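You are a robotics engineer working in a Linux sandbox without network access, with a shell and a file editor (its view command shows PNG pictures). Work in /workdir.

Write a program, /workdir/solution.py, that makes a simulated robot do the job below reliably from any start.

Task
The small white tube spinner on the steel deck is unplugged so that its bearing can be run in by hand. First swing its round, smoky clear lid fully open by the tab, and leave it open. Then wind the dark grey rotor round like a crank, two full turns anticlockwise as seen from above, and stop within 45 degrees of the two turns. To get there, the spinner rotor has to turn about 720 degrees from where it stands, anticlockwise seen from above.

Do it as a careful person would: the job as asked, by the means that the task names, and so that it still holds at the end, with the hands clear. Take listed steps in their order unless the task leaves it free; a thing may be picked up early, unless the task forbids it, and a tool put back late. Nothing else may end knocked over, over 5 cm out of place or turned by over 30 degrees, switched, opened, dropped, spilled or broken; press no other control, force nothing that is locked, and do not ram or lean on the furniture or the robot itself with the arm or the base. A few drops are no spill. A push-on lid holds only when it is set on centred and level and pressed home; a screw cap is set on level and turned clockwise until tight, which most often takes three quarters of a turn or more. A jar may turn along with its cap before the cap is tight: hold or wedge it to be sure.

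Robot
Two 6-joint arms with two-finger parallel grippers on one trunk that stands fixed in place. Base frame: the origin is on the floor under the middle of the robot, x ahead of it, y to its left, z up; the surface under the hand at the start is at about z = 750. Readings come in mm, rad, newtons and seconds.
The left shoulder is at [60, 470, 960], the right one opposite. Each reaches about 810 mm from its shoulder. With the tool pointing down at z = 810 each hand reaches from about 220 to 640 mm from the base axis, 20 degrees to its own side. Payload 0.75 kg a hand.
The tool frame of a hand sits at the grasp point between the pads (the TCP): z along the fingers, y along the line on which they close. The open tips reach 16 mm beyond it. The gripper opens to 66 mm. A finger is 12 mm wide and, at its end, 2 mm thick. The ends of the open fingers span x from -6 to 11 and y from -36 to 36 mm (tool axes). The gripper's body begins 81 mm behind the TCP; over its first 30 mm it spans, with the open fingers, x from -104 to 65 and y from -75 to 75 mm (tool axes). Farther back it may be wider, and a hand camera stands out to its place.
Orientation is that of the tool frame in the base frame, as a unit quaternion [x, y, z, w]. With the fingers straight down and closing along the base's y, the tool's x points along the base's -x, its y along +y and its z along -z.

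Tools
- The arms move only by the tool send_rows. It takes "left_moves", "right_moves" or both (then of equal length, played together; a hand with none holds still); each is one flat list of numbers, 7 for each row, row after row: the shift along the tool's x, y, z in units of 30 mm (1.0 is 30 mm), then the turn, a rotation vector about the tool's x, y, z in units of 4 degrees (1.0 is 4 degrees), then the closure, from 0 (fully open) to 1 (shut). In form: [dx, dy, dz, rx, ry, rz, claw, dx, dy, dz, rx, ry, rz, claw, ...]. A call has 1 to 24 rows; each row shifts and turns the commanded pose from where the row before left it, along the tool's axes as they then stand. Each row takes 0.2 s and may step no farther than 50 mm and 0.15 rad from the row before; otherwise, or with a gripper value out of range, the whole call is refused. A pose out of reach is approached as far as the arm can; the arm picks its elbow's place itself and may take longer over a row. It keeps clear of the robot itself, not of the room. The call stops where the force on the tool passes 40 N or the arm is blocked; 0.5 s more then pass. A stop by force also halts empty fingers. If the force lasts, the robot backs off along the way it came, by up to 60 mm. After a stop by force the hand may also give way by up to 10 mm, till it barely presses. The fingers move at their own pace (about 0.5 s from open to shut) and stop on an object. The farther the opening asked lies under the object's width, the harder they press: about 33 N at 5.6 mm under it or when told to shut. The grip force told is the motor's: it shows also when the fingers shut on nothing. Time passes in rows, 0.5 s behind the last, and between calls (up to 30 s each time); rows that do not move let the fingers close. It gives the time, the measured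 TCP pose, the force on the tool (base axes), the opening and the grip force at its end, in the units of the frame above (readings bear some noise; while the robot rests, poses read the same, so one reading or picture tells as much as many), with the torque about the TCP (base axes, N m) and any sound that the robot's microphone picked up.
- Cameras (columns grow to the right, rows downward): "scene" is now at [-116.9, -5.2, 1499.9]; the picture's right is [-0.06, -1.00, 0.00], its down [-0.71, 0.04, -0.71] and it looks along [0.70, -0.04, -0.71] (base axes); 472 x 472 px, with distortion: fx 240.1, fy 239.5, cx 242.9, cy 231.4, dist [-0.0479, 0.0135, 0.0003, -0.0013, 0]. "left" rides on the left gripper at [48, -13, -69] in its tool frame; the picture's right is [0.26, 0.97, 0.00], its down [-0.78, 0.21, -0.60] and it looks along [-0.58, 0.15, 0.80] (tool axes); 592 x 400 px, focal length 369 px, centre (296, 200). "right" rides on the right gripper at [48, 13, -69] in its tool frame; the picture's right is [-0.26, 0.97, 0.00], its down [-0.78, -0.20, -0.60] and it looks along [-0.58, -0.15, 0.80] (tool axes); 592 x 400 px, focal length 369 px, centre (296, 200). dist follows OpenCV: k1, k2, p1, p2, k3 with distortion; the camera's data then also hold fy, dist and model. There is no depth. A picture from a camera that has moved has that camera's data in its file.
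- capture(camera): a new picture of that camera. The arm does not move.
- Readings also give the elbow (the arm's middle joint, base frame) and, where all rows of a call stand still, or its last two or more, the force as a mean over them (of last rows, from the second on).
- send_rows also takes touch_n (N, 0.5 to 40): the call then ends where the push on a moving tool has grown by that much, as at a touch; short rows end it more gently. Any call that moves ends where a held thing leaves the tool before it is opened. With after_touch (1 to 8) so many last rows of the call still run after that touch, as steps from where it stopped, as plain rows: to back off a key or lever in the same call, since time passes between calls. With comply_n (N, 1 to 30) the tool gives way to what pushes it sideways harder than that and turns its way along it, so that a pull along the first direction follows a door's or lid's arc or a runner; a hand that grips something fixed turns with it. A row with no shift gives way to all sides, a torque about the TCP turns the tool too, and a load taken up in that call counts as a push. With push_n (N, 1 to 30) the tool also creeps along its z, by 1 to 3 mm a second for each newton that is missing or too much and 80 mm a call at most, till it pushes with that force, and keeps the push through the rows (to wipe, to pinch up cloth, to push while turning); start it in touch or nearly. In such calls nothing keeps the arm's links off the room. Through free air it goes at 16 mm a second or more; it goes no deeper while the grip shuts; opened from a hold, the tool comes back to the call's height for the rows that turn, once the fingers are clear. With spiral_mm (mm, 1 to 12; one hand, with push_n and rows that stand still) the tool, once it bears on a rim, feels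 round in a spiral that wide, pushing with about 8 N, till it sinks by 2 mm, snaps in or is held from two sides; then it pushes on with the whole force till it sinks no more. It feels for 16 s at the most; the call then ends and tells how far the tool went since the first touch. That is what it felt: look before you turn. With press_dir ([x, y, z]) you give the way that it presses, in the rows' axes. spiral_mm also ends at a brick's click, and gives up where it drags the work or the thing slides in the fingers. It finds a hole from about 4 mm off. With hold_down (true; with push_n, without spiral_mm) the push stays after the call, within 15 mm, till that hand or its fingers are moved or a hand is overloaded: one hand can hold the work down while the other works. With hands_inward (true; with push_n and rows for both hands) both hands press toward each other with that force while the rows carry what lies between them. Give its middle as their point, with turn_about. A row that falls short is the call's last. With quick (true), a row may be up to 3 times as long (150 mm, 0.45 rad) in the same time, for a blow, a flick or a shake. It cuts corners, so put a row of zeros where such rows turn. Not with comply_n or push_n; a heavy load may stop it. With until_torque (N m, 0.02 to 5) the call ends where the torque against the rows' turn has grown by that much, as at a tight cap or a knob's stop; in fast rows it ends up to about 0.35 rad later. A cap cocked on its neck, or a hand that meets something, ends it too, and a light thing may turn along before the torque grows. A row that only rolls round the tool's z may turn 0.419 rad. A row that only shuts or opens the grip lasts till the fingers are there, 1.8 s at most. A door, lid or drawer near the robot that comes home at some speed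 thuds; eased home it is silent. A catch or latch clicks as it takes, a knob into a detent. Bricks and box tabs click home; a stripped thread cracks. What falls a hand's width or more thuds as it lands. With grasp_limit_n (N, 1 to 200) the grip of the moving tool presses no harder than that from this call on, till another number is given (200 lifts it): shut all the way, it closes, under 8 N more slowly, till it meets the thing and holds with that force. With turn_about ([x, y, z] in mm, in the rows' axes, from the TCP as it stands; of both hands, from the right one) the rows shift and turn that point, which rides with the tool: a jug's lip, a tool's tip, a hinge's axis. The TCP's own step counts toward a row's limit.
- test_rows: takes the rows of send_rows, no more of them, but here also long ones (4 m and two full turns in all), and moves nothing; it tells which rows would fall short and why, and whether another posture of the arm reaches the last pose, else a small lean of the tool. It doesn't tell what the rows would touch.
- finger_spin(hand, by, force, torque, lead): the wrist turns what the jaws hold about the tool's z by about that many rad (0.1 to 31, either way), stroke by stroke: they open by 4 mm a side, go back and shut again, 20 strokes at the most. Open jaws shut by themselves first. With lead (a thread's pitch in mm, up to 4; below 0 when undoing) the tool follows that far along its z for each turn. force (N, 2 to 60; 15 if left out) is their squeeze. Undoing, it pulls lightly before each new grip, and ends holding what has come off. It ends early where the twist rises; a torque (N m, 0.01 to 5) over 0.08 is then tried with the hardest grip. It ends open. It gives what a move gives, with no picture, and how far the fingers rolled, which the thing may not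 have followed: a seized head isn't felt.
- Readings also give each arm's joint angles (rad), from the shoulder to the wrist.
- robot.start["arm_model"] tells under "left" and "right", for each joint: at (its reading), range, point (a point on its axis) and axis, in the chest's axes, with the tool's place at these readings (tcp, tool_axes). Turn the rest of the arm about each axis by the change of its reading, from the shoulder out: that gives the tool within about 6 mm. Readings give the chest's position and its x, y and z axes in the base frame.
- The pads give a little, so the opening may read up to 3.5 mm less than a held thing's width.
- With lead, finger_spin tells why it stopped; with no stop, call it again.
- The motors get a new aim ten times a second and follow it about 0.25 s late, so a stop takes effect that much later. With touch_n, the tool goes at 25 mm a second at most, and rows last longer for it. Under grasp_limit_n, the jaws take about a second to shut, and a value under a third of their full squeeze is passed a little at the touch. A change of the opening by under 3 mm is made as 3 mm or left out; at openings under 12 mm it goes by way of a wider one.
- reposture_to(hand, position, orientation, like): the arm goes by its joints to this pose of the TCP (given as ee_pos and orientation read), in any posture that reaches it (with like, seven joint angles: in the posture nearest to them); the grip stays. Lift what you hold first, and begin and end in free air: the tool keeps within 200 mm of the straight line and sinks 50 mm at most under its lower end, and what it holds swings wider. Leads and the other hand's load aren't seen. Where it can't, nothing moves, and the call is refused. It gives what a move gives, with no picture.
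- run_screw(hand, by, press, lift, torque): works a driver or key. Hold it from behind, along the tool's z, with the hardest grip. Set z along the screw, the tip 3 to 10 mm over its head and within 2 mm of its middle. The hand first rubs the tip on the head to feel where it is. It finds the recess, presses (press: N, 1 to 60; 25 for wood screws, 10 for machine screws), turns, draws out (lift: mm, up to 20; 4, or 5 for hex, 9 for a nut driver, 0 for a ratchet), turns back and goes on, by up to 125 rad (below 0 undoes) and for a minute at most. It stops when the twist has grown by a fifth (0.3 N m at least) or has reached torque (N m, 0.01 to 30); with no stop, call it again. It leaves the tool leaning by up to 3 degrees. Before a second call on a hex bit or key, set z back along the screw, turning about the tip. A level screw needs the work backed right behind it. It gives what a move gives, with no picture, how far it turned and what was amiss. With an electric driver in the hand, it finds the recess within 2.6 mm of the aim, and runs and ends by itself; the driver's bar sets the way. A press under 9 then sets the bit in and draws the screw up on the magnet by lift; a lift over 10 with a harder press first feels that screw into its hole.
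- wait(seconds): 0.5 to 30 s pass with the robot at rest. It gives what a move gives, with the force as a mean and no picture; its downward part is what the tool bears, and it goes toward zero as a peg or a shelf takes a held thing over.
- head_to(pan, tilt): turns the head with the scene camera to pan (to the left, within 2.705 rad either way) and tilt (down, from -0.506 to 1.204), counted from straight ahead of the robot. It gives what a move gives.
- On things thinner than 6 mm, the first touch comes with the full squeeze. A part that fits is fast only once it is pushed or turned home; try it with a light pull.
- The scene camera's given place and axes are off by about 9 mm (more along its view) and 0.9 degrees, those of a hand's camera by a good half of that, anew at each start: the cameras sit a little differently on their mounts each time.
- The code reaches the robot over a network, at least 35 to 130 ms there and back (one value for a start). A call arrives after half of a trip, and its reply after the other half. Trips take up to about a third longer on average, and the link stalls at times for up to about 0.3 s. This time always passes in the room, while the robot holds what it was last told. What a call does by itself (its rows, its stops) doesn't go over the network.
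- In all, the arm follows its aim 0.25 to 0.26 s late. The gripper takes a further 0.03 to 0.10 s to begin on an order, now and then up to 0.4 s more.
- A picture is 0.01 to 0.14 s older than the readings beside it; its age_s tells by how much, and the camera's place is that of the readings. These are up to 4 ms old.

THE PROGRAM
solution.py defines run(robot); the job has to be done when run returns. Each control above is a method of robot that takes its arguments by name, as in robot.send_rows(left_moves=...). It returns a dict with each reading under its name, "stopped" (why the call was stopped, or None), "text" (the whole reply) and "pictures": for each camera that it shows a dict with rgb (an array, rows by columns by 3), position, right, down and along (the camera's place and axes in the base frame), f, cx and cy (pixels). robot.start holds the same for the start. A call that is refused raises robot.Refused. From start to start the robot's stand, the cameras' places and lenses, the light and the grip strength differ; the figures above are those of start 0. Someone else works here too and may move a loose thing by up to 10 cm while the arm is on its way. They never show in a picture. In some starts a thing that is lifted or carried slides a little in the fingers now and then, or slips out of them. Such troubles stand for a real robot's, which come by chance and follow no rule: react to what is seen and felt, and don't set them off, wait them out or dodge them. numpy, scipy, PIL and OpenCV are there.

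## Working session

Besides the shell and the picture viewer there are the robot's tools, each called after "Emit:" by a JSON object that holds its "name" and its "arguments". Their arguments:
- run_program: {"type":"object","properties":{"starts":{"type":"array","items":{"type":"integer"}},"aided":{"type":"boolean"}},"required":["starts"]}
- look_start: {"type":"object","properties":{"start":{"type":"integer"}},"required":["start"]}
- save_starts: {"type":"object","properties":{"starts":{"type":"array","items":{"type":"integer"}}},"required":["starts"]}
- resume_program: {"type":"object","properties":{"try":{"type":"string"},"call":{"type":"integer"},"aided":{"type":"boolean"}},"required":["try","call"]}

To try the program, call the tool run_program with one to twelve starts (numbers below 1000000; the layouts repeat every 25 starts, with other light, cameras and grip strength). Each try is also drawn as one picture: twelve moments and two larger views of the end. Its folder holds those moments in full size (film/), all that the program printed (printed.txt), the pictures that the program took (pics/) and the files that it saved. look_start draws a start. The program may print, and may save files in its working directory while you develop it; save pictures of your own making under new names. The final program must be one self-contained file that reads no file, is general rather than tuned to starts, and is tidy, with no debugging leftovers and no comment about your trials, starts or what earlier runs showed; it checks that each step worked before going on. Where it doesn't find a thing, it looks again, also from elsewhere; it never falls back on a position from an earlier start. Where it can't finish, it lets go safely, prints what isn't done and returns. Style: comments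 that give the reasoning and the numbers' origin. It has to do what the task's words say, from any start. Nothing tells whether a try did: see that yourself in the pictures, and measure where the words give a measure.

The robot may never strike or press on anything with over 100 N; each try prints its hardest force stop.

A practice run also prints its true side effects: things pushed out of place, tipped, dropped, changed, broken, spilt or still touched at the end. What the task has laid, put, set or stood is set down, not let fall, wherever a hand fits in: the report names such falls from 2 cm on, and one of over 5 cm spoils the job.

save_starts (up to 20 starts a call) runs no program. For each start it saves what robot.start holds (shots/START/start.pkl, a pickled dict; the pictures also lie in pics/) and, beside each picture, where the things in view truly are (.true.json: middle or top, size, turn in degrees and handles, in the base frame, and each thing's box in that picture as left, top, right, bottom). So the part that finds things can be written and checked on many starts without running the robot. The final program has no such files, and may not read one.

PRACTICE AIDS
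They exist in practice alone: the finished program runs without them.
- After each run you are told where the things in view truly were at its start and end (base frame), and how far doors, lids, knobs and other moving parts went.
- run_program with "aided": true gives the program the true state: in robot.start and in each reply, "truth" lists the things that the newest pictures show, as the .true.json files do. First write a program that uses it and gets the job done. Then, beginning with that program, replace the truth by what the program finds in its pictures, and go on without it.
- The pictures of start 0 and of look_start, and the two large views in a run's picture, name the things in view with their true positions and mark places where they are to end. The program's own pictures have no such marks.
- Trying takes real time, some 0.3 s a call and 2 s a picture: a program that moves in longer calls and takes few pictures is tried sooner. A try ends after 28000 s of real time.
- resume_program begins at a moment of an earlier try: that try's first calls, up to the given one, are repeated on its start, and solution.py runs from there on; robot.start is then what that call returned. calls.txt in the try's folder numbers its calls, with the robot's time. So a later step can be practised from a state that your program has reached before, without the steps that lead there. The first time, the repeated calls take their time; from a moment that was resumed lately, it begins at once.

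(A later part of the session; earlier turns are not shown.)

View /workdir/z.png

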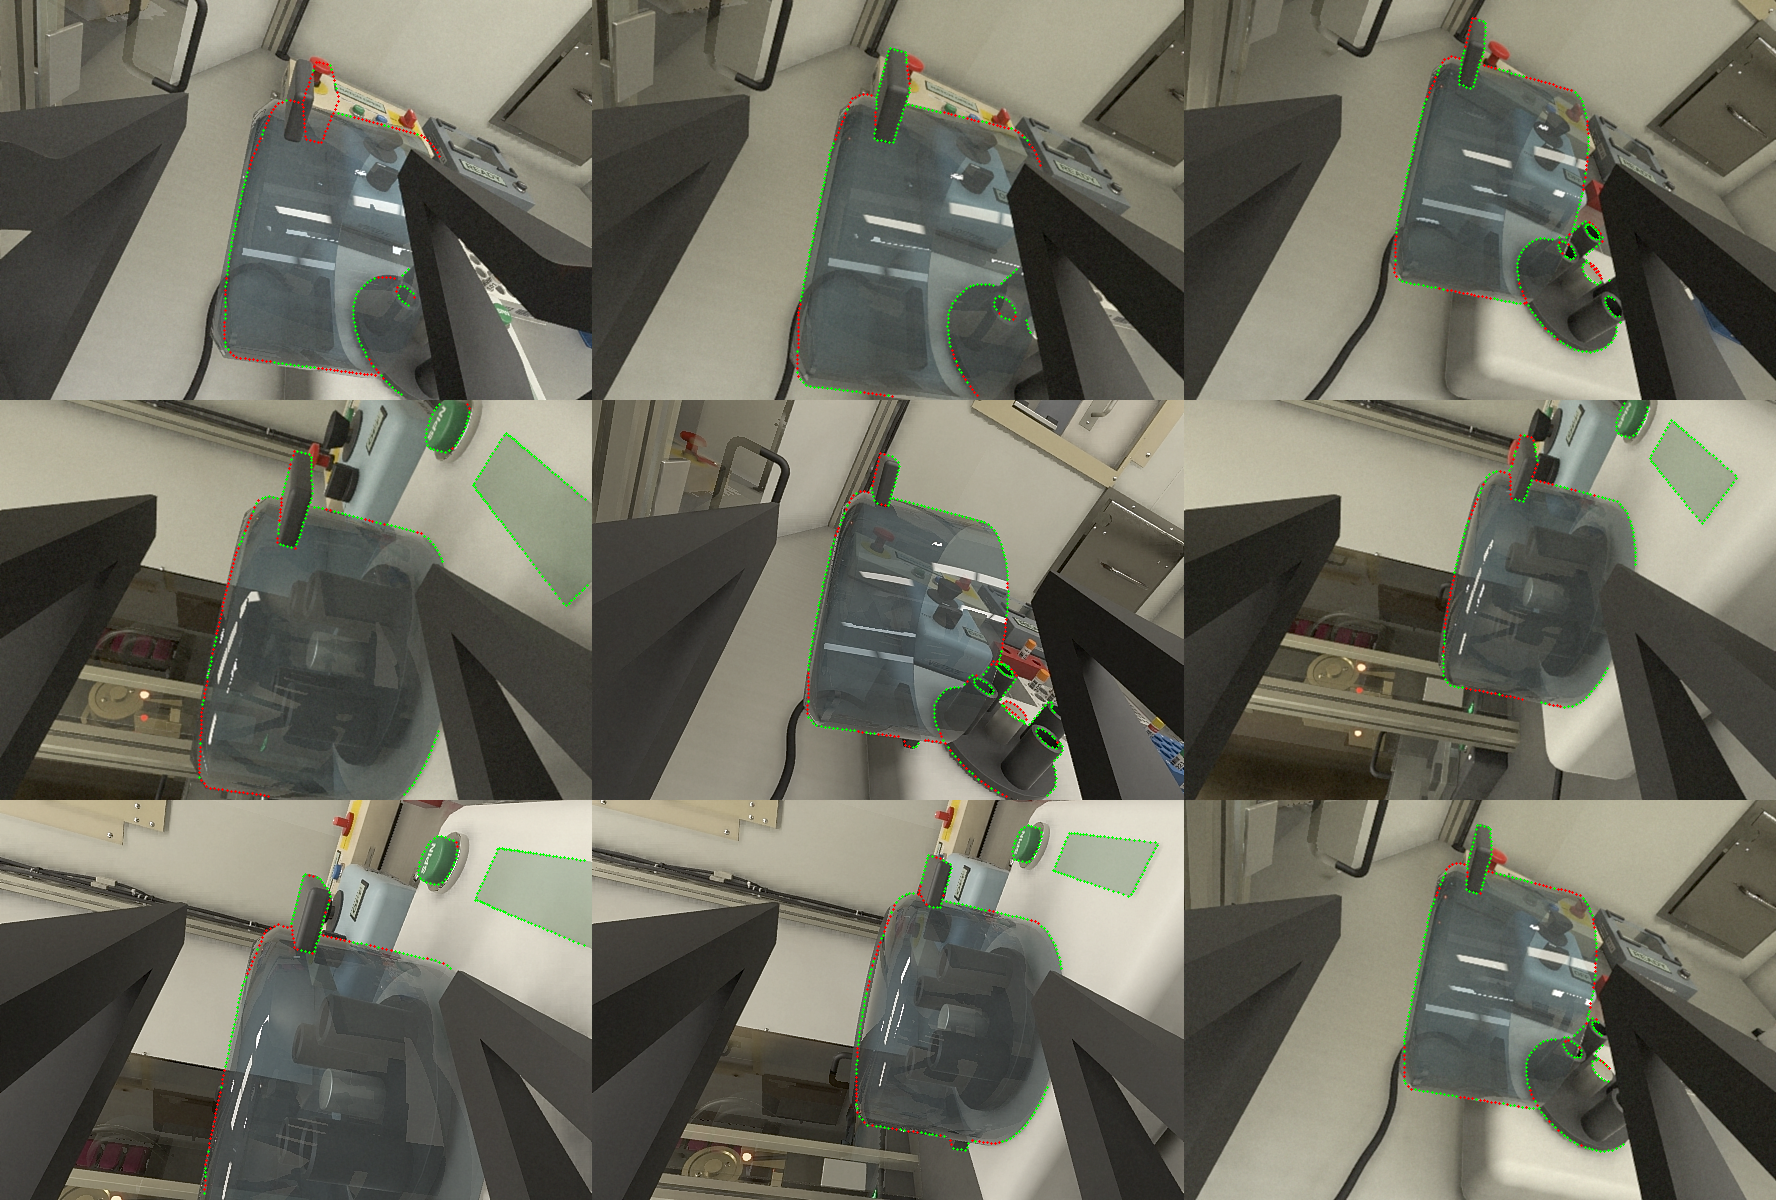

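```bash
cd /workdir && wc -l dev/main.py dev/dbg.py && cat dev/main.py
```

```text
  645 dev/main.py
   62 dev/dbg.py
  707 total
"""Swing the tube spinner's lid open by its tab, then crank the rotor two turns anticlockwise."""
from collections import namedtuple

import cv2
import numpy as np
from numpy.linalg import inv, norm
from scipy.ndimage import map_coordinates
from scipy.spatial.transform import Rotation

X, Y, Z = np.eye(3)


class Trouble(Exception):
    """A step did not work out."""


# ---------------------------------------------------------------- poses

def shift(point):
    pose = np.eye(4)
    pose[:3, 3] = point
    return pose


def turn(axis, degrees, about=(0, 0, 0)):
    pose = np.eye(4)
    pose[:3, :3] = Rotation.from_rotvec(np.radians(degrees) * np.asarray(axis)).as_matrix()
    return shift(about) @ pose @ shift(-np.asarray(about))


def pointing(point, z, x):
    """The pose at a point with its z as given and its x as near to the given way as can be."""
    z = np.asarray(z) / norm(z)
    y = np.cross(z, x) / norm(np.cross(z, x))
    pose = shift(point)
    pose[:3, :3] = np.c_[np.cross(y, z), y, z]
    return pose


def moved(pose, points):
    return np.asarray(points) @ pose[:3, :3].T + pose[:3, 3]


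def rotvec(pose):
    return Rotation.from_matrix(pose[:3, :3]).as_rotvec()


def nudge(step):
    """The pose of a shift (mm) and a rotation vector (degrees)."""
    pose = shift(step[:3])
    pose[:3, :3] = Rotation.from_rotvec(np.radians(step[3:6])).as_matrix()
    return pose


def between(start, end, mm, degrees):
    """Poses along the straight way from start to end, no farther apart than given."""
    step = inv(start) @ end
    step = np.r_[step[:3, 3], np.degrees(rotvec(step))]
    count = int(max(norm(step[:3]) / mm, norm(step[3:]) / degrees)) + 1
    return [start @ nudge(step * k / count) for k in range(1, count + 1)]


def heading(degrees):
    return np.array([np.cos(np.radians(degrees)), np.sin(np.radians(degrees)), 0])


def grid(*axes):
    return np.stack(np.meshgrid(*axes), -1).reshape(-1, len(axes)).astype(float)


def span(limit, step):
    return np.arange(-limit, limit + step / 2, step)


# ---------------------------------------------------------------- shapes

HINGE = np.array([0, 68, 4.0])
LID_OPEN = 105
LID_RADIUS = 65
TOP_HEIGHT = 812
POST_CIRCLE, POST_TOP = 33, 42
FINGER_TIP = np.array([3.4, 0, 16])
OPEN_GAP = 66

BODY, LID, ROTOR = range(3)
DARK, BRIGHT, GREEN = range(3)
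Part = namedtuple('Part', 'name points look group hidden_by', defaults=(DARK, BODY, ()))


def rings(centre, *profile, count=24):
    """Points of a round solid, from its (radius, height) profile."""
    circle = np.array([heading(a) for a in np.arange(count) * 360 / count])
    return np.concatenate([centre + radius * circle + height * Z for radius, height in profile])


def lid_swing(angle):
    return turn(-X, angle, HINGE)


def spinner_parts(lid, rotor):
    bare = lid > 60
    solid = ('rotor',) if bare else ('lid',)
    shell = rings(0, (63, 0.3), (63, 66.9), (59, 71.3), (31.5, 76.4), (1, 76.8), count=48)
    tab = grid((-15.5, 15.5), (-81.4, -62.9), (56.6, 62.8))
    parts = [
        Part('display', grid((-52.9, 8.7), (-106.8, -89), (0.3,)), GREEN, BODY, solid + ('tab', 'button')),
        Part('button', rings((40, -98, 0), (9, 3.1), (9, 9), (8, 10)), GREEN, BODY, solid + ('tab',)),
        Part('hinge', grid((-24.7, 24.7), (65.4, 73.2), (0, 8.2)), DARK, BODY, solid),
        Part('lid', moved(lid_swing(lid), shell), DARK, LID, ('tab', 'hinge', 'rotor')),
        Part('tab', moved(lid_swing(lid), tab), DARK, LID)]
    if bare:
        parts += [Part('rotor', rings(0, (46.7, 2.9), (46.7, 7.6), count=48), DARK, BODY, ('rotor',)),
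                  Part('hub', rings(0, (9, 31.7)), BRIGHT)]
        for quarter in range(4):
            foot = POST_CIRCLE * heading(rotor + 90 * quarter)
            parts += [Part('rotor', rings(foot, (10.1, 7.6), (10.1, POST_TOP)), DARK, ROTOR, ('rotor',)),
                      Part('hole', rings(foot, (7.2, POST_TOP)), DARK, ROTOR)]
    return parts


def finger_ends(gap):
    g = gap / 2
    end = np.r_[grid((-1.5, 8.3), (g - 0.4, g + 1.6), (16,)), grid((-15.4, 16.6), (g + 3.3, g + 18.3), (-24,))]
    return [end, end * (1, -1, 1)]


def finger_roots(gap, start):
    g = gap / 2
    root = np.r_[grid((-15.4, 16.6), (g, g + 18.3), (start,)), grid((-24, 22), (g + 5, g + 29), (-48,))]
    return [root, root * (1, -1, 1)]


def hand_solids(gap):
    g = gap / 2
    finger = np.r_[finger_ends(gap)[0], grid((-30, 30), (g, g + 42), (-81,))]
    return [finger, finger * (1, -1, 1), grid((-35, 35), (-75, 75), (-81, -200)),
            grid((-104, 75), (-32, 32), (-55, -130))]


# ---------------------------------------------------------------- seeing

Edges = namedtuple('Edges', 'points pixels normals look group')
Fit = namedtuple('Fit', 'pose lid rotor found support')


class View:
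    """A picture, made ready for laying outlines on it."""

    def __init__(self, picture):
        rgb, self.f = picture['rgb'], picture['f']
        self.centre = np.array([picture['cx'], picture['cy']]) - 0.5
        if picture.get('dist') is not None:
            lens = np.array([[self.f, 0, self.centre[0]], [0, picture['fy'], self.centre[1]], [0, 0, 1]])
            self.f, self.centre = 2 * self.f, 2 * self.centre
            ideal = np.array([[self.f, 0, self.centre[0]], [0, self.f, self.centre[1]], [0, 0, 1]])
            maps = cv2.initUndistortRectifyMap(lens, np.asarray(picture['dist'], float), None, ideal,
                                               (2 * rgb.shape[1], 2 * rgb.shape[0]), cv2.CV_32FC1)
            rgb = cv2.remap(rgb, *maps, cv2.INTER_CUBIC, borderMode=cv2.BORDER_REPLICATE)
        self.rgb = rgb
        self.size = np.array(rgb.shape[1::-1])
        self.pose = pointing(picture['position'], picture['along'], picture['right'])
        smooth = cv2.GaussianBlur(rgb.astype(np.float32), (0, 0), 0.8)
        grey = smooth @ np.float32([0.45, 0.4, 0.15])
        self.level = cv2.GaussianBlur(grey, (0, 0), 3) + 25
        self.layers = np.stack([grey, -grey, smooth @ np.float32([2.6, -2, 0])])
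        blurred = [cv2.GaussianBlur(layer, (0, 0), 2.5) for layer in self.layers]
        self.slopes = np.stack([np.dstack(np.gradient(b)[::-1]) / self.level[..., None] for b in blurred])

    def pixels(self, points):
        return points[..., :2] / np.maximum(points[..., 2:], 5) * self.f + self.centre

    def hull(self, points):
        """Outline of a convex solid: its corners' indices, and each side's outward normal and offset."""
        pixels = self.pixels(points)
        corners = cv2.convexHull(pixels.astype(np.float32), returnPoints=False)[:, 0]
        sides = np.roll(pixels[corners], -1, 0) - pixels[corners]
        lengths = norm(sides, axis=1) + 1e-9
        normals = np.c_[sides[:, 1], -sides[:, 0]] / lengths[:, None]
        return corners, lengths, normals, (normals * pixels[corners]).sum(1)

    def edges(self, parts, pose, screens):
        """Points 4 px apart on those outlines of the parts that nothing hides."""
        def outside(hull, pixels, margin):
            return (pixels @ hull[2].T - hull[3]).max(1) > margin

        hulls = [self.hull(moved(pose, part.points)) for part in parts]
        screens = [self.hull(screen) for screen in screens]
        pieces = []
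        for part, hull in zip(parts, hulls):
            corners, lengths, normals, _ = hull
            count = int(np.clip(lengths.sum() / 4, 16, 250))
            along = (np.arange(count) + 0.5) * lengths.sum() / count
            side = np.searchsorted(np.cumsum(lengths), along)
            share = (np.cumsum(lengths)[side] - along) / lengths[side]
            ends = part.points[corners]
            points = ends[side] * share[:, None] + np.roll(ends, -1, 0)[side] * (1 - share[:, None])
            pixels = self.pixels(moved(pose, points))
            shown = ((pixels > 3) & (pixels < self.size - 4)).all(1)
            for other, other_hull in zip(parts, hulls):
                if other is not part and other.name in part.hidden_by:
                    shown &= outside(other_hull, pixels, 2)
            for screen in screens:
                shown &= outside(screen, pixels, 4)
            pieces.append([a[shown] for a in (points, pixels, normals[side], np.full(count, part.look),
                                              np.full(count, part.group))])
        return Edges(*map(np.concatenate, zip(*pieces)))

    def search(self, parts, pose, screens, shifts):
        """Try the shifts (camera axes); give the score and pose where the outlines lie best on edges."""
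        edges = self.edges(parts, pose, screens)
        if len(edges.points) < 30:
            return 0, pose
        edges = Edges(*(a[::len(a) // 160 + 1] for a in edges))
        pixels = np.rint(self.pixels(np.float32(moved(pose, edges.points)) + np.float32(shifts)[:, None]))
        column, row = np.moveaxis(np.clip(pixels, 0, self.size - 1).astype(int), -1, 0)
        slope = (self.slopes[edges.look, row, column] * edges.normals).sum(-1)
        scores = (np.tanh(slope / 0.03) * ((pixels >= 0) & (pixels < self.size)).all(-1)).mean(1)
        return scores.max(), shift(shifts[scores.argmax()]) @ pose

    def nearest_edges(self, edges, sigma):
        """For each outline point: how far along its normal the picture's edge lies, and how sure that is."""
        steps = span(np.ceil(2.5 * sigma) + 2, 1)
        column, row = np.moveaxis(edges.pixels[:, None] + edges.normals[:, None] * steps[:, None], -1, 0)
        layer = np.broadcast_to(edges.look[:, None], row.shape)
        profile = map_coordinates(self.layers, [layer, row, column], order=1, mode='nearest')
        slope = (profile[:, 2:] - profile[:, :-2]) / 2
        before, here, after = slope[:, :-2], slope[:, 1:-1], slope[:, 2:]
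        peak = (here > before) & (here >= after) & (here > 0)
        offset = steps[2:-2] + np.clip((before - after) / np.minimum(before - 2 * here + after, -1e-6) / 2, -0.5, 0.5)
        contrast = here / map_coordinates(self.level, [row, column], order=1, mode='nearest')[:, 2:-2]
        weight = peak * contrast ** 2 / (contrast ** 2 + 0.04 ** 2) * np.exp(-(offset / sigma) ** 2 / 2)
        total = weight.sum(1)
        return (weight * offset).sum(1) / (total + 1e-9), total / (total + 0.3), weight.max(1) > 0.35

    def refine(self, shape, pose, lid, rotor, screens, doubt, sigmas=(8, 6, 5, 4, 3, 3, 2, 2, 1.5, 1, 1)):
        """Pull the outlines onto the edges by least squares, within the doubt about the given state."""
        gone, stiffness = np.zeros(8), 1 / np.square(doubt)
        for sigma in sigmas:
            edges = self.edges(shape(lid, rotor), pose, screens)
            if len(edges.points) < 30:
                return Fit(pose, lid, rotor, np.zeros(3), 0)
            offset, weight, found = self.nearest_edges(edges, sigma)
            seen = moved(pose, edges.points)
            pull = np.c_[edges.normals, -(edges.normals * seen[:, :2]).sum(1) / seen[:, 2]] * self.f / seen[:, 2:]
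            pull = pull @ pose[:3, :3]
            twist = np.radians(np.cross(edges.points, pull))
            about_hinge = np.radians(np.cross(edges.points - HINGE, pull)) @ -X
            jacobian = np.c_[pull, twist, about_hinge * (edges.group == LID), twist @ Z * (edges.group == ROTOR)]
            weighted = jacobian.T * weight / (2 * sigma ** 2)
            step = np.linalg.solve(weighted @ jacobian + np.diag(stiffness), weighted @ offset - stiffness * gone)
            gone += step
            pose, lid, rotor = pose @ nudge(step), lid + step[6], rotor + step[7]
        return Fit(pose, lid, rotor, np.bincount(edges.group[found], minlength=3), found.mean())


def find_in_scene(view, lid, rotor):
    parts, camera = spinner_parts(lid, rotor), inv(view.pose)
    shifts = grid(span(72, 4), span(72, 4), (0,)) @ camera[:3, :3].T
    tries = [view.search(parts, camera @ shift((x, y, TOP_HEIGHT)) @ turn(Z, yaw), [], shifts)
             for x, y, yaw in grid((330, 470, 610), span(280, 140), span(40, 10))]
    tries.sort(key=lambda t: -t[0])
    doubt = (20, 20, 2, 0.5, 0.5, 10, 0.5, 10)
    return max((view.refine(spinner_parts, pose, lid, rotor, [], doubt, (4, 3, 2, 1.5, 1.5)) for _, pose in tries[:5]),
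               key=lambda fit: fit.support)


# ---------------------------------------------------------------- moving

WRIST = 200
REACH = 577


class Arm:
    """One arm, moved by its joints so that their friction can be allowed for."""

    JOINTS = [0, 1, 3, 4, 5, 6]

    def __init__(self, robot, side):
        self.robot, self.side = robot, side
        start, model = robot.start, robot.start['arm_model'][side]
        chest = pointing(start['chest position'], start['chest axes'][2], start['chest axes'][0])
        self.zero, self.limits = (np.array(model[key], float)[self.JOINTS] for key in ('at', 'range'))
        self.axes = np.array(model['axis'], float)[self.JOINTS] @ chest[:3, :3].T
        self.axes /= norm(self.axes, axis=1, keepdims=True)
        self.points = moved(chest, model['point'])[self.JOINTS]
        self.home = chest @ pointing(model['tcp'], model['tool_axes'][2], model['tool_axes'][0])
        self.shoulder = self.points[1]
        self.take(start)
        self.aim, self.closure = self.tool, 0.0
        self.way = np.ones(6, int)
        self.lead = np.array([[-4, -28, -9, -6, -8, -4], [4, 10, 10, 3, 4, 6]]) / 1000
        self.read_mount = inv(self.tool) @ View(start['pictures'][side]).pose
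        self.mount = None
        self.frame, self.skew = np.eye(4), np.eye(4)

    def take(self, reply):
        self.q = np.array(reply[self.side + '_joint angles'], float)[self.JOINTS]
        self.gap = reply[self.side + '_finger_gap']
        self.torque = norm(reply[self.side + '_torque'])
        self.tool = shift(reply[self.side + '_ee_pos'])
        self.tool[:3, :3] = Rotation.from_quat(reply[self.side + '_orientation']).as_matrix()

    def goal(self, pose):
        return self.frame @ pose @ inv(self.skew)

    def place(self):
        return inv(self.frame) @ self.tool @ self.skew

    def forward(self, q):
        """The tool's pose at these joint angles, and its Jacobian."""
        pose, axes, points = np.eye(4), [], []
        for axis, point, angle in zip(self.axes, self.points, np.degrees(q - self.zero)):
            axes.append(pose[:3, :3] @ axis)
            points.append(moved(pose, point))
            pose = pose @ turn(axis, angle, point)
        pose = pose @ self.home
        return pose, np.c_[np.cross(axes, pose[:3, 3] - points), WRIST * np.array(axes)].T

    def solve(self, goal, q):
        """Joint angles for a pose, by damped Newton steps from q; None if the arm can't take it."""
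        for _ in range(60):
            pose, jacobian = self.forward(q)
            error = np.r_[goal[:3, 3] - pose[:3, 3], WRIST * rotvec(goal @ inv(pose))]
            if norm(error) < 0.05:
                break
            step = np.linalg.solve(jacobian.T @ jacobian + 10 * np.eye(6), jacobian.T @ error)
            q = q + step / max(1, np.abs(step).max() / 0.4)
            q[:3] = np.clip(q[:3], *self.limits[:3].T)
        else:
            return None
        if q[4] < 0:
            q = np.r_[q[:3], q[3] + np.pi, -q[4], q[5] + np.pi]
        q = (q + np.pi) % (2 * np.pi) - np.pi
        return q if ((q > self.limits[:, 0] + 0.05) & (q < self.limits[:, 1] - 0.05)).all() else None

    def reaches(self, goal):
        return norm(moved(goal, -WRIST * Z) - self.shoulder) < REACH

    def track(self, goals):
        path, q = [], self.q
        for goal in goals:
            q = self.solve(goal, q)
            if q is None:
                raise Trouble(f'the {self.side} arm does not reach there')
            path.append(q)
        return path

    def send(self, aims, **options):
        rows, last = [], self.aim
        for aim in aims:
            for pose in between(last, aim, 45, 8):
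                step, last = inv(last) @ pose, pose
                rows.append(np.r_[step[:3, 3] / 30, np.degrees(rotvec(step)) / 4, self.closure])
        for first in range(0, len(rows), 24):
            moves = np.ravel(rows[first:first + 24]).tolist()
            reply = self.robot.send_rows(**{self.side + '_moves': moves}, **options)
            self.take(reply)
            if reply['stopped'] or 'out of reach' in reply['text']:
                self.aim = self.tool
                raise Trouble(f'the {self.side} arm stopped: {reply["stopped"] or "out of reach"}')
        self.aim = last

    def follow(self, path, free=True):
        aims, last = [], self.q
        for q in path:
            turning = np.abs(q - last) > 0.002
            self.way = np.where(turning, q > last, self.way)
            last = np.where(turning, q, last)
            aims.append(self.forward(q + self.lead[self.way, range(6)])[0])
        self.send(aims)
        if free:
            self.lead[self.way, range(6)] += np.array([0.5, 0.6, 0.4, 0.25, 0.25, 0.25]) * np.clip(path[-1] - self.q, -0.02, 0.02)

    def settle(self, goal):
        for _ in range(3):
            if norm(goal[:3, 3] - self.tool[:3, 3]) < 2:
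                return
            self.follow(self.track([goal]))

    def slide(self, goal, mm=20, free=True):
        self.follow(self.track(between(self.tool, goal, mm, 5)), free)

    def travel(self, goal):
        end = self.track([goal])[0]
        count = int(np.abs(end - self.q).max() / 0.07) + 1
        self.follow(np.linspace(self.q, end, count + 1)[1:])

    def park(self):
        if self.tool[2, 3] < 980:
            self.slide(shift((1000 - self.tool[2, 3]) * Z) @ self.tool)
        self.closure = 0.0
        self.travel(pointing((280, 260 * np.sign(self.shoulder[1]), 1070), -Z, -X))

    def grip(self, gap, **options):
        self.closure = 1 - gap / OPEN_GAP
        self.send([self.aim], **options)

    def view(self):
        return View(self.robot.capture(camera=self.side)['pictures'][self.side])

    def find_mount(self, view):
        parts = [Part('finger', end) for end in finger_ends(self.gap)]
        pose = inv(self.read_mount)
        screens = [moved(pose, root) for root in finger_roots(self.gap, -22)]
        _, pose = view.search(parts, pose, screens, grid(span(16, 1), span(16, 1), span(32, 2)))
        screens = [moved(pose, root) for root in finger_roots(self.gap, -22)]
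        fit = view.refine(lambda *_: parts, pose, 0, 0, screens, (5, 5, 5, 0.35, 0.35, 0.35, 1, 1), (5, 4, 3, 2, 1, 1))
        if fit.support > 0.7:
            self.mount = inv(fit.pose)


# ---------------------------------------------------------------- the job

LID_ANGLES = list(np.arange(0, LID_OPEN + 1, 7.5))
QUARTER = np.arange(-45, 45, 5)
PINCH_GAP = 30
WINDING = 720
ATTEMPTS = 8
WRIST_BEARING = {'left': 195, 'right': 230}
WATCH_BEARING = {'left': 150, 'right': 265}
UP = np.array([-0.45, 0, 1])


def tab_grip(slant):
    slope = np.radians(19 - slant)
    corner = np.array([2, -(LID_RADIUS + 2 + 2 * np.sin(slope)) / np.cos(slope), 60])
    return pointing(corner, heading(slant), -Y) @ shift((1.5, 0, -16))


def crank_pose(wrist, angle, lift=0):
    tip = 38 * heading(angle) - wrist / 19 + (30 + norm(wrist) / 30) * Z
    along = (tip - wrist) * (1, 1, 0)
    along[2] = -np.sqrt((WRIST + FINGER_TIP[2]) ** 2 - along @ along)
    return pointing(tip + lift * UP, along, wrist) @ shift(-FINGER_TIP)


def watch_camera(bearing):
    away = np.cos(np.radians(37)) * heading(bearing) + np.sin(np.radians(37)) * Z
    return pointing(30 * Z + 320 * away, -away, np.cross(Z, -away))


class Job:
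    def __init__(self, robot):
        self.robot = robot
        self.arms = [Arm(robot, 'left'), Arm(robot, 'right')]
        for arm in self.arms:
            arm.find_mount(View(robot.start['pictures'][arm.side]))
        self.lid = 0.0
        self.rotor = 0.0
        self.rotor_start = None

    def survey(self):
        for arm in self.arms:
            arm.park()
            if arm.mount is None:
                arm.find_mount(arm.view())
            if arm.mount is None:
                arm.mount = arm.read_mount
        for pan, tilt in ((0, 0.87), (0.25, 0.75), (-0.25, 0.95)):
            self.robot.head_to(pan=pan, tilt=tilt)
            view = View(self.robot.capture(camera='scene')['pictures']['scene'])
            for lid in (self.lid, 0, 35, 70, LID_OPEN):
                fit = find_in_scene(view, lid, self.rotor)
                if fit.support > 0.55:
                    seen = view.pose @ fit.pose
                    for arm in self.arms:
                        arm.frame = shift(seen[:3, 3]) @ turn(Z, np.degrees(rotvec(seen)[2]))
                    self.lid = lid
                    return
        raise Trouble('the spinner is not to be seen')

    def look(self, arm, reach, lids=None, other=None):
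        view = arm.view()
        tool = view.pose @ inv(arm.read_mount)
        pose = inv(tool @ arm.skew @ arm.mount) @ arm.frame
        screens = [moved(inv(arm.mount), s) for s in finger_ends(arm.gap) + finger_roots(arm.gap, -24)]
        if other:
            screens += [moved(pose @ other.place(), solid) for solid in hand_solids(other.gap)]
        shifts = grid(span(reach, 2), span(reach, 2), span(reach // 8 * 8, 8))
        rotor = self.rotor
        tries = [(*view.search(spinner_parts(lid, rotor), pose, screens, shifts), lid) for lid in lids or [self.lid]]
        _, pose, lid = max(tries, key=lambda t: t[0])
        if lid > 60:
            near = grid(span(4, 2), span(4, 2), (0,))
            tries = [(*view.search(spinner_parts(lid, rotor + a), pose, screens, near), rotor + a) for a in QUARTER]
            _, pose, rotor = max(tries, key=lambda t: t[0])
        fit = view.refine(spinner_parts, pose, lid, rotor, screens, (20, 20, 20, 4, 4, 4, 5 if lids and lid else 0.5, 10))
        if fit.support < 0.5:
            raise Trouble(f'the {arm.side} camera does not find the spinner')
        seen = tool @ arm.mount @ fit.pose
        true_tool = turn(Z, np.degrees(rotvec(seen)[2])) @ inv(seen) @ tool
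        arm.skew[:3, :3] = tool[:3, :3].T @ true_tool[:3, :3]
        arm.frame = tool @ arm.skew @ inv(inv(seen) @ tool)
        if lids:
            self.lid = max(fit.lid, 0)
        return fit

    def plan_swing(self):
        best = None, None, self.lid + 10
        stop = LID_OPEN - 5 if self.lid < 85 else LID_OPEN + 1.5
        for arm in self.arms:
            for slant in (5, 0, -5, -10, -15):
                grip, q, end = tab_grip(slant), arm.q, -1
                for angle in np.r_[np.arange(self.lid, stop, 10), stop]:
                    goal = arm.goal(lid_swing(angle) @ grip)
                    last, q = q, arm.solve(goal, q)
                    if q is None or not arm.reaches(goal) or (end >= 0 and np.abs(q - last).max() > 1):
                        break
                    end = angle
                if end == stop:
                    return arm, grip, end
                if end > best[2]:
                    best = arm, grip, end
        if best[0] is None:
            raise Trouble('the tab is out of reach')
        return best

    def open_lid(self):
        beside = None
        for _ in range(7):
            arm, grip, end = self.plan_swing()
            if arm is beside:
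                self.swing(arm, grip, end)
            else:
                if beside:
                    beside.park()
                beside = arm
                arm.travel(arm.goal(pointing((-140, -50, 145), (0.85, -0.25, -0.4), (0, -1, 0.5))))
                self.look(arm, 56, LID_ANGLES)
            if self.lid > LID_OPEN - 2.5:
                return

    def swing(self, arm, grip, end):
        if arm.place()[0, 3] < -125:
            arm.slide(arm.goal(shift(20 * Z) @ lid_swing(self.lid) @ grip @ shift(-100 * Z)))
            self.look(arm, 32, [self.lid])
        try:
            arm.slide(arm.goal(lid_swing(self.lid) @ grip @ shift(-45 * Z)))
            self.look(arm, 16)
            arm.grip(PINCH_GAP)
            goal = arm.goal(lid_swing(self.lid) @ grip)
            arm.slide(goal, 8)
            arm.settle(goal)
            arm.grip(0, grasp_limit_n=8)
            angles = np.linspace(self.lid, end, int(abs(end - self.lid) / 2.5) + 2)[1:]
            for first in range(0, len(angles), 6):
                if not 3 < arm.gap < 12:
                    raise Trouble('the tab is not between the fingers')
                part = angles[first:first + 6]
                arm.follow(arm.track([arm.goal(lid_swing(angle) @ grip) for angle in part]), free=False)
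                self.lid = min(part[-1], LID_OPEN)
        finally:
            arm.grip(PINCH_GAP)
            arm.slide(arm.tool @ shift((-113 - arm.place()[0, 3]) * Z), 12)
            arm.grip(OPEN_GAP)
        self.look(arm, 32, [self.lid - 15, self.lid - 7, self.lid])

    def plan_crank(self, arms):
        for distance in range(35, 131, 5):
            for arm in arms:
                wrist = distance * heading(WRIST_BEARING[arm.side])
                if all(arm.reaches(arm.goal(crank_pose(wrist, angle))) for angle in range(0, 360, 45)):
                    return arm, wrist
        raise Trouble('the rotor is out of reach')

    def watch(self, eye, reach, lids=None, other=None):
        fit = self.look(eye, reach, lids, other)
        if fit.found[ROTOR] < 25:
            raise Trouble('the rotor is not to be seen')
        self.rotor = fit.rotor
        if self.rotor_start is None:
            self.rotor_start = fit.rotor
        return WINDING - (self.rotor - self.rotor_start)

    def wind_rotor(self):
        arm, wrist = self.plan_crank(self.arms)
        eye = self.arms[arm is self.arms[0]]
        eye.travel(eye.goal(watch_camera(WATCH_BEARING[eye.side]) @ inv(eye.mount)))
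        to_go = self.watch(eye, 56, [self.lid])
        if self.lid < LID_OPEN - 4:
            raise Trouble('the lid is not fully open')
        if abs(to_go) > 15:
            arm.travel(arm.goal(crank_pose(wrist, WRIST_BEARING[arm.side], 150)))
            self.look(arm, 56)
            _, wrist = self.plan_crank([arm])
            self.crank(arm, eye, wrist, to_go)
            arm.park()
            to_go = self.watch(eye, 16, [self.lid])
        if abs(to_go) > 15 or self.lid < LID_OPEN - 4:
            raise Trouble(f'the rotor is {to_go:.0f} degrees short and the lid is at {self.lid:.0f} degrees')

    def crank(self, arm, eye, wrist, to_go):
        def circle(start, end, lift=0):
            angles = np.linspace(start, end, int(abs(end - start) / 5.5) + 2)[1:]
            return arm.track([arm.goal(crank_pose(wrist, angle, lift)) for angle in angles])

        near = WRIST_BEARING[arm.side]
        angle = near + (self.rotor - near) % 90 - 45
        try:
            arm.slide(arm.goal(crank_pose(wrist, angle, 60)))
            centres = []
            for start in angle + np.arange(0, 360, 90):
                arm.follow(circle(start, start + 45, 60))
                arm.follow(circle(start + 45, start + 90, 60))
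                self.look(arm, 16)
                centres.append(arm.frame[:3, 3])
            arm.frame[:3, 3] = np.mean(centres, 0)
            arm.grip(0)
            arm.slide(arm.goal(crank_pose(wrist, angle, 20)), 8)
            arm.slide(arm.goal(crank_pose(wrist, angle)), 4, free=False)
            stand, slack = eye.frame[:3, 3], self.rotor - angle
            while abs(to_go) > 4:
                step = np.clip(to_go, -30, 30) / 2
                for _ in range(2):
                    arm.follow(circle(angle, angle + step), free=False)
                    angle += step
                    self.rotor += step / 2
                    if arm.torque > 1:
                        raise Trouble('the fingers are wedged in the rotor')
                to_go = self.watch(eye, 8, other=arm)
                if abs(self.rotor - angle - slack) > 45:
                    raise Trouble('the fingers have slipped over a tube holder')
                if norm((eye.frame[:3, 3] - stand)[:2]) > 6:
                    raise Trouble('the spinner has shifted')
        finally:
            arm.slide(shift((180 - arm.place()[2, 3] + 16) * UP) @ arm.tool, 10)


def run(robot):
    job = Job(robot)
    for _ in range(ATTEMPTS):
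        try:
            job.survey()
            if job.lid < LID_OPEN - 4:
                job.open_lid()
            else:
                job.wind_rotor()
                print(f'Done: lid at {job.lid:.0f} degrees, rotor wound by {job.rotor - job.rotor_start:.0f} degrees.')
                break
        except (Trouble, robot.Refused) as trouble:
            print(f'Backing off: {trouble}.')
    else:
        print('Not done.')
    for arm in job.arms:
        arm.park()
```

```bash
cd /workdir && cat dev/dbg.py && ls && ls dev && cat dev/ba2.py && cat dev/t_plan.py
```

```text
# ================= development wrapper =================
import pickle, traceback, time
from PIL import Image
np.set_printoptions(precision=1, suppress=True, linewidth=220)
CALLS = []; FITS = []; TRUE = {}; LOGF = []
def say(*a): LOGF.append(' '.join(str(x) for x in a))
_print = print
def print(*a): _print(*a); say('PRINT', *a)
class Spy:
    def __init__(s, robot):
        s._r = robot; s.start = robot.start; s.Refused = robot.Refused; s.note(robot.start)
    def note(s, r):
        for x in r.get('truth') or []: TRUE[x['name']] = x
    def __getattr__(s, name):
        def call(**kw):
            r = getattr(s._r, name)(**kw); s.note(r)
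            CALLS.append((name, kw, {k: v for k, v in r.items() if k != 'pictures' or name == 'capture'}))
            return r
        return call
def true_text():
    if not TRUE: return ''
    b = TRUE.get('tube spinner', {})
    return f"TRUE lid {TRUE.get('spinner lid', {}).get('now')} rotor {TRUE.get('spinner rotor', {}).get('now')} at {TRUE.get('spinner rotor', {}).get('pivot')} yaw {b.get('yaw')} tilt {b.get('tilt')}"
_refine = View.refine
def refine(self, shape, pose, lid, rotor, screens, doubt, *a):
    fit = _refine(self, shape, pose, lid, rotor, screens, doubt, *a); edges = self.edges(shape(fit.lid, fit.rotor), fit.pose, screens)
    if fit.support > 0 and (self.size[0] < 900 or fit.support > getattr(self, 'best', 0)):
        self.best = fit.support
        edges = self.edges(shape(fit.lid, fit.rotor), fit.pose, screens); found = self.nearest_edges(edges, 1)[2]
        im = ((self.rgb / 255.) ** .75 * 255).astype('uint8').copy()
        for u, k in zip(edges.pixels, found): cv2.circle(im, tuple(int(round(x)) for x in u), 1, (0, 255, 0) if k else (255, 0, 0), -1)
        cv2.putText(im, f'{len(CALLS)} s{fit.support:.2f} lid{fit.lid:.1f} rot{fit.rotor:.0f}', (4, 16), 0, .55, (255, 255, 0), 2)
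        Image.fromarray(im).save(f'fit_{len(CALLS):03d}_{len(FITS):02d}.jpg', quality=88)
    FITS.append((len(CALLS), fit._asdict(), screens, shape is spinner_parts))
    if True: say(f'#{len(CALLS)} fit s={fit.support:.2f}', fit.found, np.bincount(edges.group, minlength=3) if fit.support > 0 else '', f'lid {fit.lid:.1f} rotor {fit.rotor:.1f}', true_text())
    return fit
View.refine = refine
_look = Job.look
def look(self, arm, *a, **k):
    before = arm.frame.copy(); out = _look(self, arm, *a, **k)
    C = np.array(TRUE['spinner rotor']['pivot']) if 'spinner rotor' in TRUE else np.zeros(3)
    say(f'   look {arm.side} frame-true', arm.frame[:3, 3] - C, 'moved', arm.frame[:3, 3] - before[:3, 3], 'yaw %.1f' % np.degrees(rotvec(arm.frame)[2]),
        'skew(base)', arm.tool[:3, :3] @ np.degrees(rotvec(arm.skew)), 'tcp', (inv(arm.frame) @ arm.tool)[:3, 3], 'q', np.round(arm.q, 2).tolist())
    return out
Job.look = look
_follow = Arm.follow
def follow(self, path, *a, **k):
    _follow(self, path, *a, **k); r = CALLS[-1][2]
    say(f'#{len(CALLS)} t={r["t"]:.0f} {self.side[0]} err', self.tool[:3, 3] - self.forward(path[-1])[0][:3, 3], 'dq', (1000 * (self.q - path[-1])).round().astype(int), 'way', self.way * 1,
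        'lead', (1000 * self.lead[self.way * 1, range(6)]).round().astype(int), 'F', r[self.side + '_wrist_force'], 'T %.2f' % self.torque, 'gap', self.gap, r[self.side + '_grasp_force'])
Arm.follow = follow
_run = run
def run(robot):
    try:
        _run(Spy(robot))
    except Exception:
        print(traceback.format_exc())
    finally:
        open('log.txt', 'w').write('\n'.join(LOGF) + '\n')
        pickle.dump((robot.start, CALLS, FITS), open('log.pkl', 'wb'))
all_hand.png
all_scene.png
dev
m_left.png
m_right.png
pics
runs
shots
solution.py
start0
z.png
z2.png
E.npy
SD.pkl
an1.py
ba0.py
ba2.py
dbg.py
e1.py
e2.py
e3.py
e4.py
f1.py
fing.py
geo.py
geo2.py
geo3.py
k2.py
kin.py
lib.py
main.py
mont.py
spin.py
t_plan.py
t_scene.py
v1
vis0.py
import pickle,sys,glob
import main
from main import *
np.set_printoptions(precision=2,suppress=True,linewidth=200)
P0=dict(r0=63,z0=.3,r1=63,z1=66.9,r2=61.8,z2=69.5,r2b=59,z2b=71.3,r3=31.5,z3=76.4,z4=76.8,cy=0,tx=15.5,ty0=-81.4,ty1=-62.9,tz0=56.6,tz1=62.8,hy=68,hz=4,
 bx=24.7,by0=65.4,by1=73.2,bz=8.2,dr=46.7,dz0=2.9,dz1=7.6,hubr=9,hubz=31.7,pr=10.1,pz=42,hole=7.2,dx0=-52.9,dx1=8.7,dy0=-106.8,dy1=-89,ur=9,uz0=3.1,uz1=10)
def parts(p,lid,rotor):
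    bare=lid>60; solid=('rotor',) if bare else ('lid',)
    sw=turn(-X,lid,(0,p['hy'],p['hz']))
    shell=rings(p['cy']*Y,(p['r0'],p['z0']),(p['r1'],p['z1']),(p['r2'],p['z2']),(p['r2b'],p['z2b']),(p['r3'],p['z3']),(1,p['z4']),count=48)
    tab=grid((-p['tx'],p['tx']),(p['ty0'],p['ty1']),(p['tz0'],p['tz1']))
    L=[Part('display',grid((p['dx0'],p['dx1']),(p['dy0'],p['dy1']),(0.3,)),GREEN,BODY,solid+('tab','button')),
       Part('button',rings((40,-98,0),(p['ur'],p['uz0']),(p['ur'],p['uz1']-1),(p['ur']-1,p['uz1'])),GREEN,BODY,solid+('tab',)),
       Part('hinge',grid((-p['bx'],p['bx']),(p['by0'],p['by1']),(0,p['bz'])),DARK,BODY,solid+('lid',)),
       Part('lid',moved(sw,shell),DARK,LID,('tab','hinge','rotor')),Part('tab',moved(sw,tab),DARK,LID)]
    if bare:
        L+=[Part('rotor',rings(0,(p['dr'],p['dz0']),(p['dr'],p['dz1']),count=48),DARK,BODY,('rotor',)),Part('hub',rings(0,(p['hubr'],p['hubz'])),BRIGHT)]
        for k in range(4):
            foot=33*heading(rotor+90*k)
            L+=[Part('rotor',rings(foot,(p['pr'],7.6),(p['pr'],p['pz'])),DARK,ROTOR,('rotor',)),Part('hole',rings(foot,(p['hole'],p['pz'])),DARK,ROTOR)]
    return [q._replace(group=i) for i,q in enumerate(L)]
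views=[]
for run in sys.argv[1:]:
    st,C,F=pickle.load(open(f'/workdir/runs/{run}/log.pkl','rb')); T={}; TT=[]; last=None
    for n,kw,r in C:
        for x in r.get('truth') or []: T[x['name']]=x
        TT.append((T.get('spinner lid',{}).get('now'),T.get('spinner rotor',{}).get('now')))
    for n,fit,screens,sp in F:
        if not sp or C[n-1][1]['camera']=='scene' or fit['support']<.55: continue
        if any(norm(inv(fit['pose'])[:3,3]-inv(v['pose'])[:3,3])<25 and abs(v['lid']-TT[n-1][0])<3 for v in views if v['run']==run): continue
        views.append(dict(run=run,n=n,v=View(C[n-1][2]['pictures'][C[n-1][1]['camera']]),pose=fit['pose'],screens=screens,lid=TT[n-1][0],rotor=TT[n-1][1]))
print(len(views))
keys=list(P0); p=dict(P0)
def res(v,L,pose,tg,gi):
    out=np.zeros(len(tg))
    for i,q in enumerate(L):
        m=gi==i
        if m.any(): h=v.hull(moved(pose,q.points)); out[m]=(tg[m]@h[2].T-h[3]).max(1)
    return out
for sigma in (3,3,2.5,2,2,1.5,1.5,1.2,1,1,1):
    H=np.eye(len(keys))/2**2; g=-np.array([p[k]-P0[k] for k in keys])/2**2; keep=[]; S=[]
    for w in views:
        v=w['v']; L=parts(p,w['lid'],w['rotor']); e=v.edges(L,w['pose'],w['screens']); off,wt,fd=v.nearest_edges(e,sigma); S.append(v.nearest_edges(e,1)[2].mean())
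        tg=e.pixels+e.normals*off[:,None]; r=res(v,L,w['pose'],tg,e.group)
        A=np.array([(res(v,L,w['pose']@nudge(np.eye(6)[j]*.05),tg,e.group)-r)/.05 for j in range(6)]).T
        B=np.array([(res(v,parts({**p,k:p[k]+.05},w['lid'],w['rotor']),w['pose'],tg,e.group)-r)/.05 for k in keys]).T
        W=wt/3; AA=inv(A.T*W@A+np.eye(6)*.01); AB=A.T*W@B; Ar=A.T*W@r
        H+=B.T*W@B-AB.T@AA@AB; g+=-(B.T*W@r)+AB.T@AA@Ar; keep.append((AA,AB,Ar))
    d=np.linalg.solve(H,g)
    for k,x in zip(keys,d): p[k]+=x
    for w,(AA,AB,Ar) in zip(views,keep): w['pose']=w['pose']@nudge(-AA@(Ar+AB@d))
    print(sigma,'support mean %.3f min %.2f'%(np.mean(S),min(S)),flush=True)
print({k:round(float(x),1) for k,x in p.items()}); print(np.array(S))
ims=[]
for i in np.argsort(S)[:9]:
    w=views[i]; v=w['v']; e=v.edges(parts(p,w['lid'],w['rotor']),w['pose'],w['screens']); fd=v.nearest_edges(e,1)[2]
    im=((v.rgb/255.)**.75*255).astype('uint8').copy()
    for u,k in zip(e.pixels,fd): cv2.circle(im,tuple(int(round(x)) for x in u),1,(0,255,0) if k else (255,0,0),-1)
    ims.append(im)
cv2.imwrite('/workdir/z.png',np.vstack([np.hstack(ims[i:i+3]) for i in (0,3,6)])[...,::-1])
import pickle
from main import *
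np.set_printoptions(precision=2,suppress=True,linewidth=200)
class R: start=pickle.load(open('/workdir/shots/1/start.pkl','rb'))
job=Job(R)
def show(arm,goal,name):
    q0=arm.q; q=arm.track([goal])[0]; P=np.array([arm.forward(k)[0][:3,3] for k in np.linspace(q0,q,9)])-arm.frame[:3,3]
    print(' ',name,arm.side,q,'stretch %.0f'%norm(moved(goal, -WRIST * Z) - arm.shoulder),'path',P[[0,2,4,6,8]].round().tolist()); arm.q=q
def park():
    for arm in job.arms: arm.q=arm.track([pointing((280,260*np.sign(arm.shoulder[1]),1070),-Z,-X)])[0]
for C in [(500,0),(450,50),(450,100),(520,-30),(550,-60),(450,200),(380,-50),(600,0)]:
  try:
    for arm in job.arms: arm.frame=shift((*C,812))
    job.lid=0; print(C)
    while job.lid<100:
        park()
        arm,grip,end=job.plan_swing(); print(' swing',arm.side,grip[:3,2:].T.ravel(),end)
        show(arm,arm.goal(pointing((-140, -50, 145), (0.85, -0.25, -0.4), (0, -1, 0.5))),'look')
        show(arm,arm.goal(lid_swing(job.lid)@grip),'grip'); show(arm,arm.goal(lid_swing(end)@grip),'end');show(arm,arm.goal(lid_swing(end)@grip@shift(-100*Z)),'back')
        job.lid=end
    park()
    arm,w=job.plan_crank(job.arms); print('  crank',arm.side,w)
    show(arm,arm.goal(crank_pose(w,WRIST_BEARING[arm.side],150)),'hover')
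    for a in (0,180): show(arm,arm.goal(crank_pose(w,WRIST_BEARING[arm.side]+a,60)),'crank60')
    for a in (0,90,180,270): show(arm,arm.goal(crank_pose(w,WRIST_BEARING[arm.side]+a)),'crank')
    eye=job.arms[arm is job.arms[0]]; show(eye,eye.goal(watch_camera(WATCH_BEARING[eye.side]) @ inv(eye.mount)),'eye')
  except Trouble as e: print(e)
```

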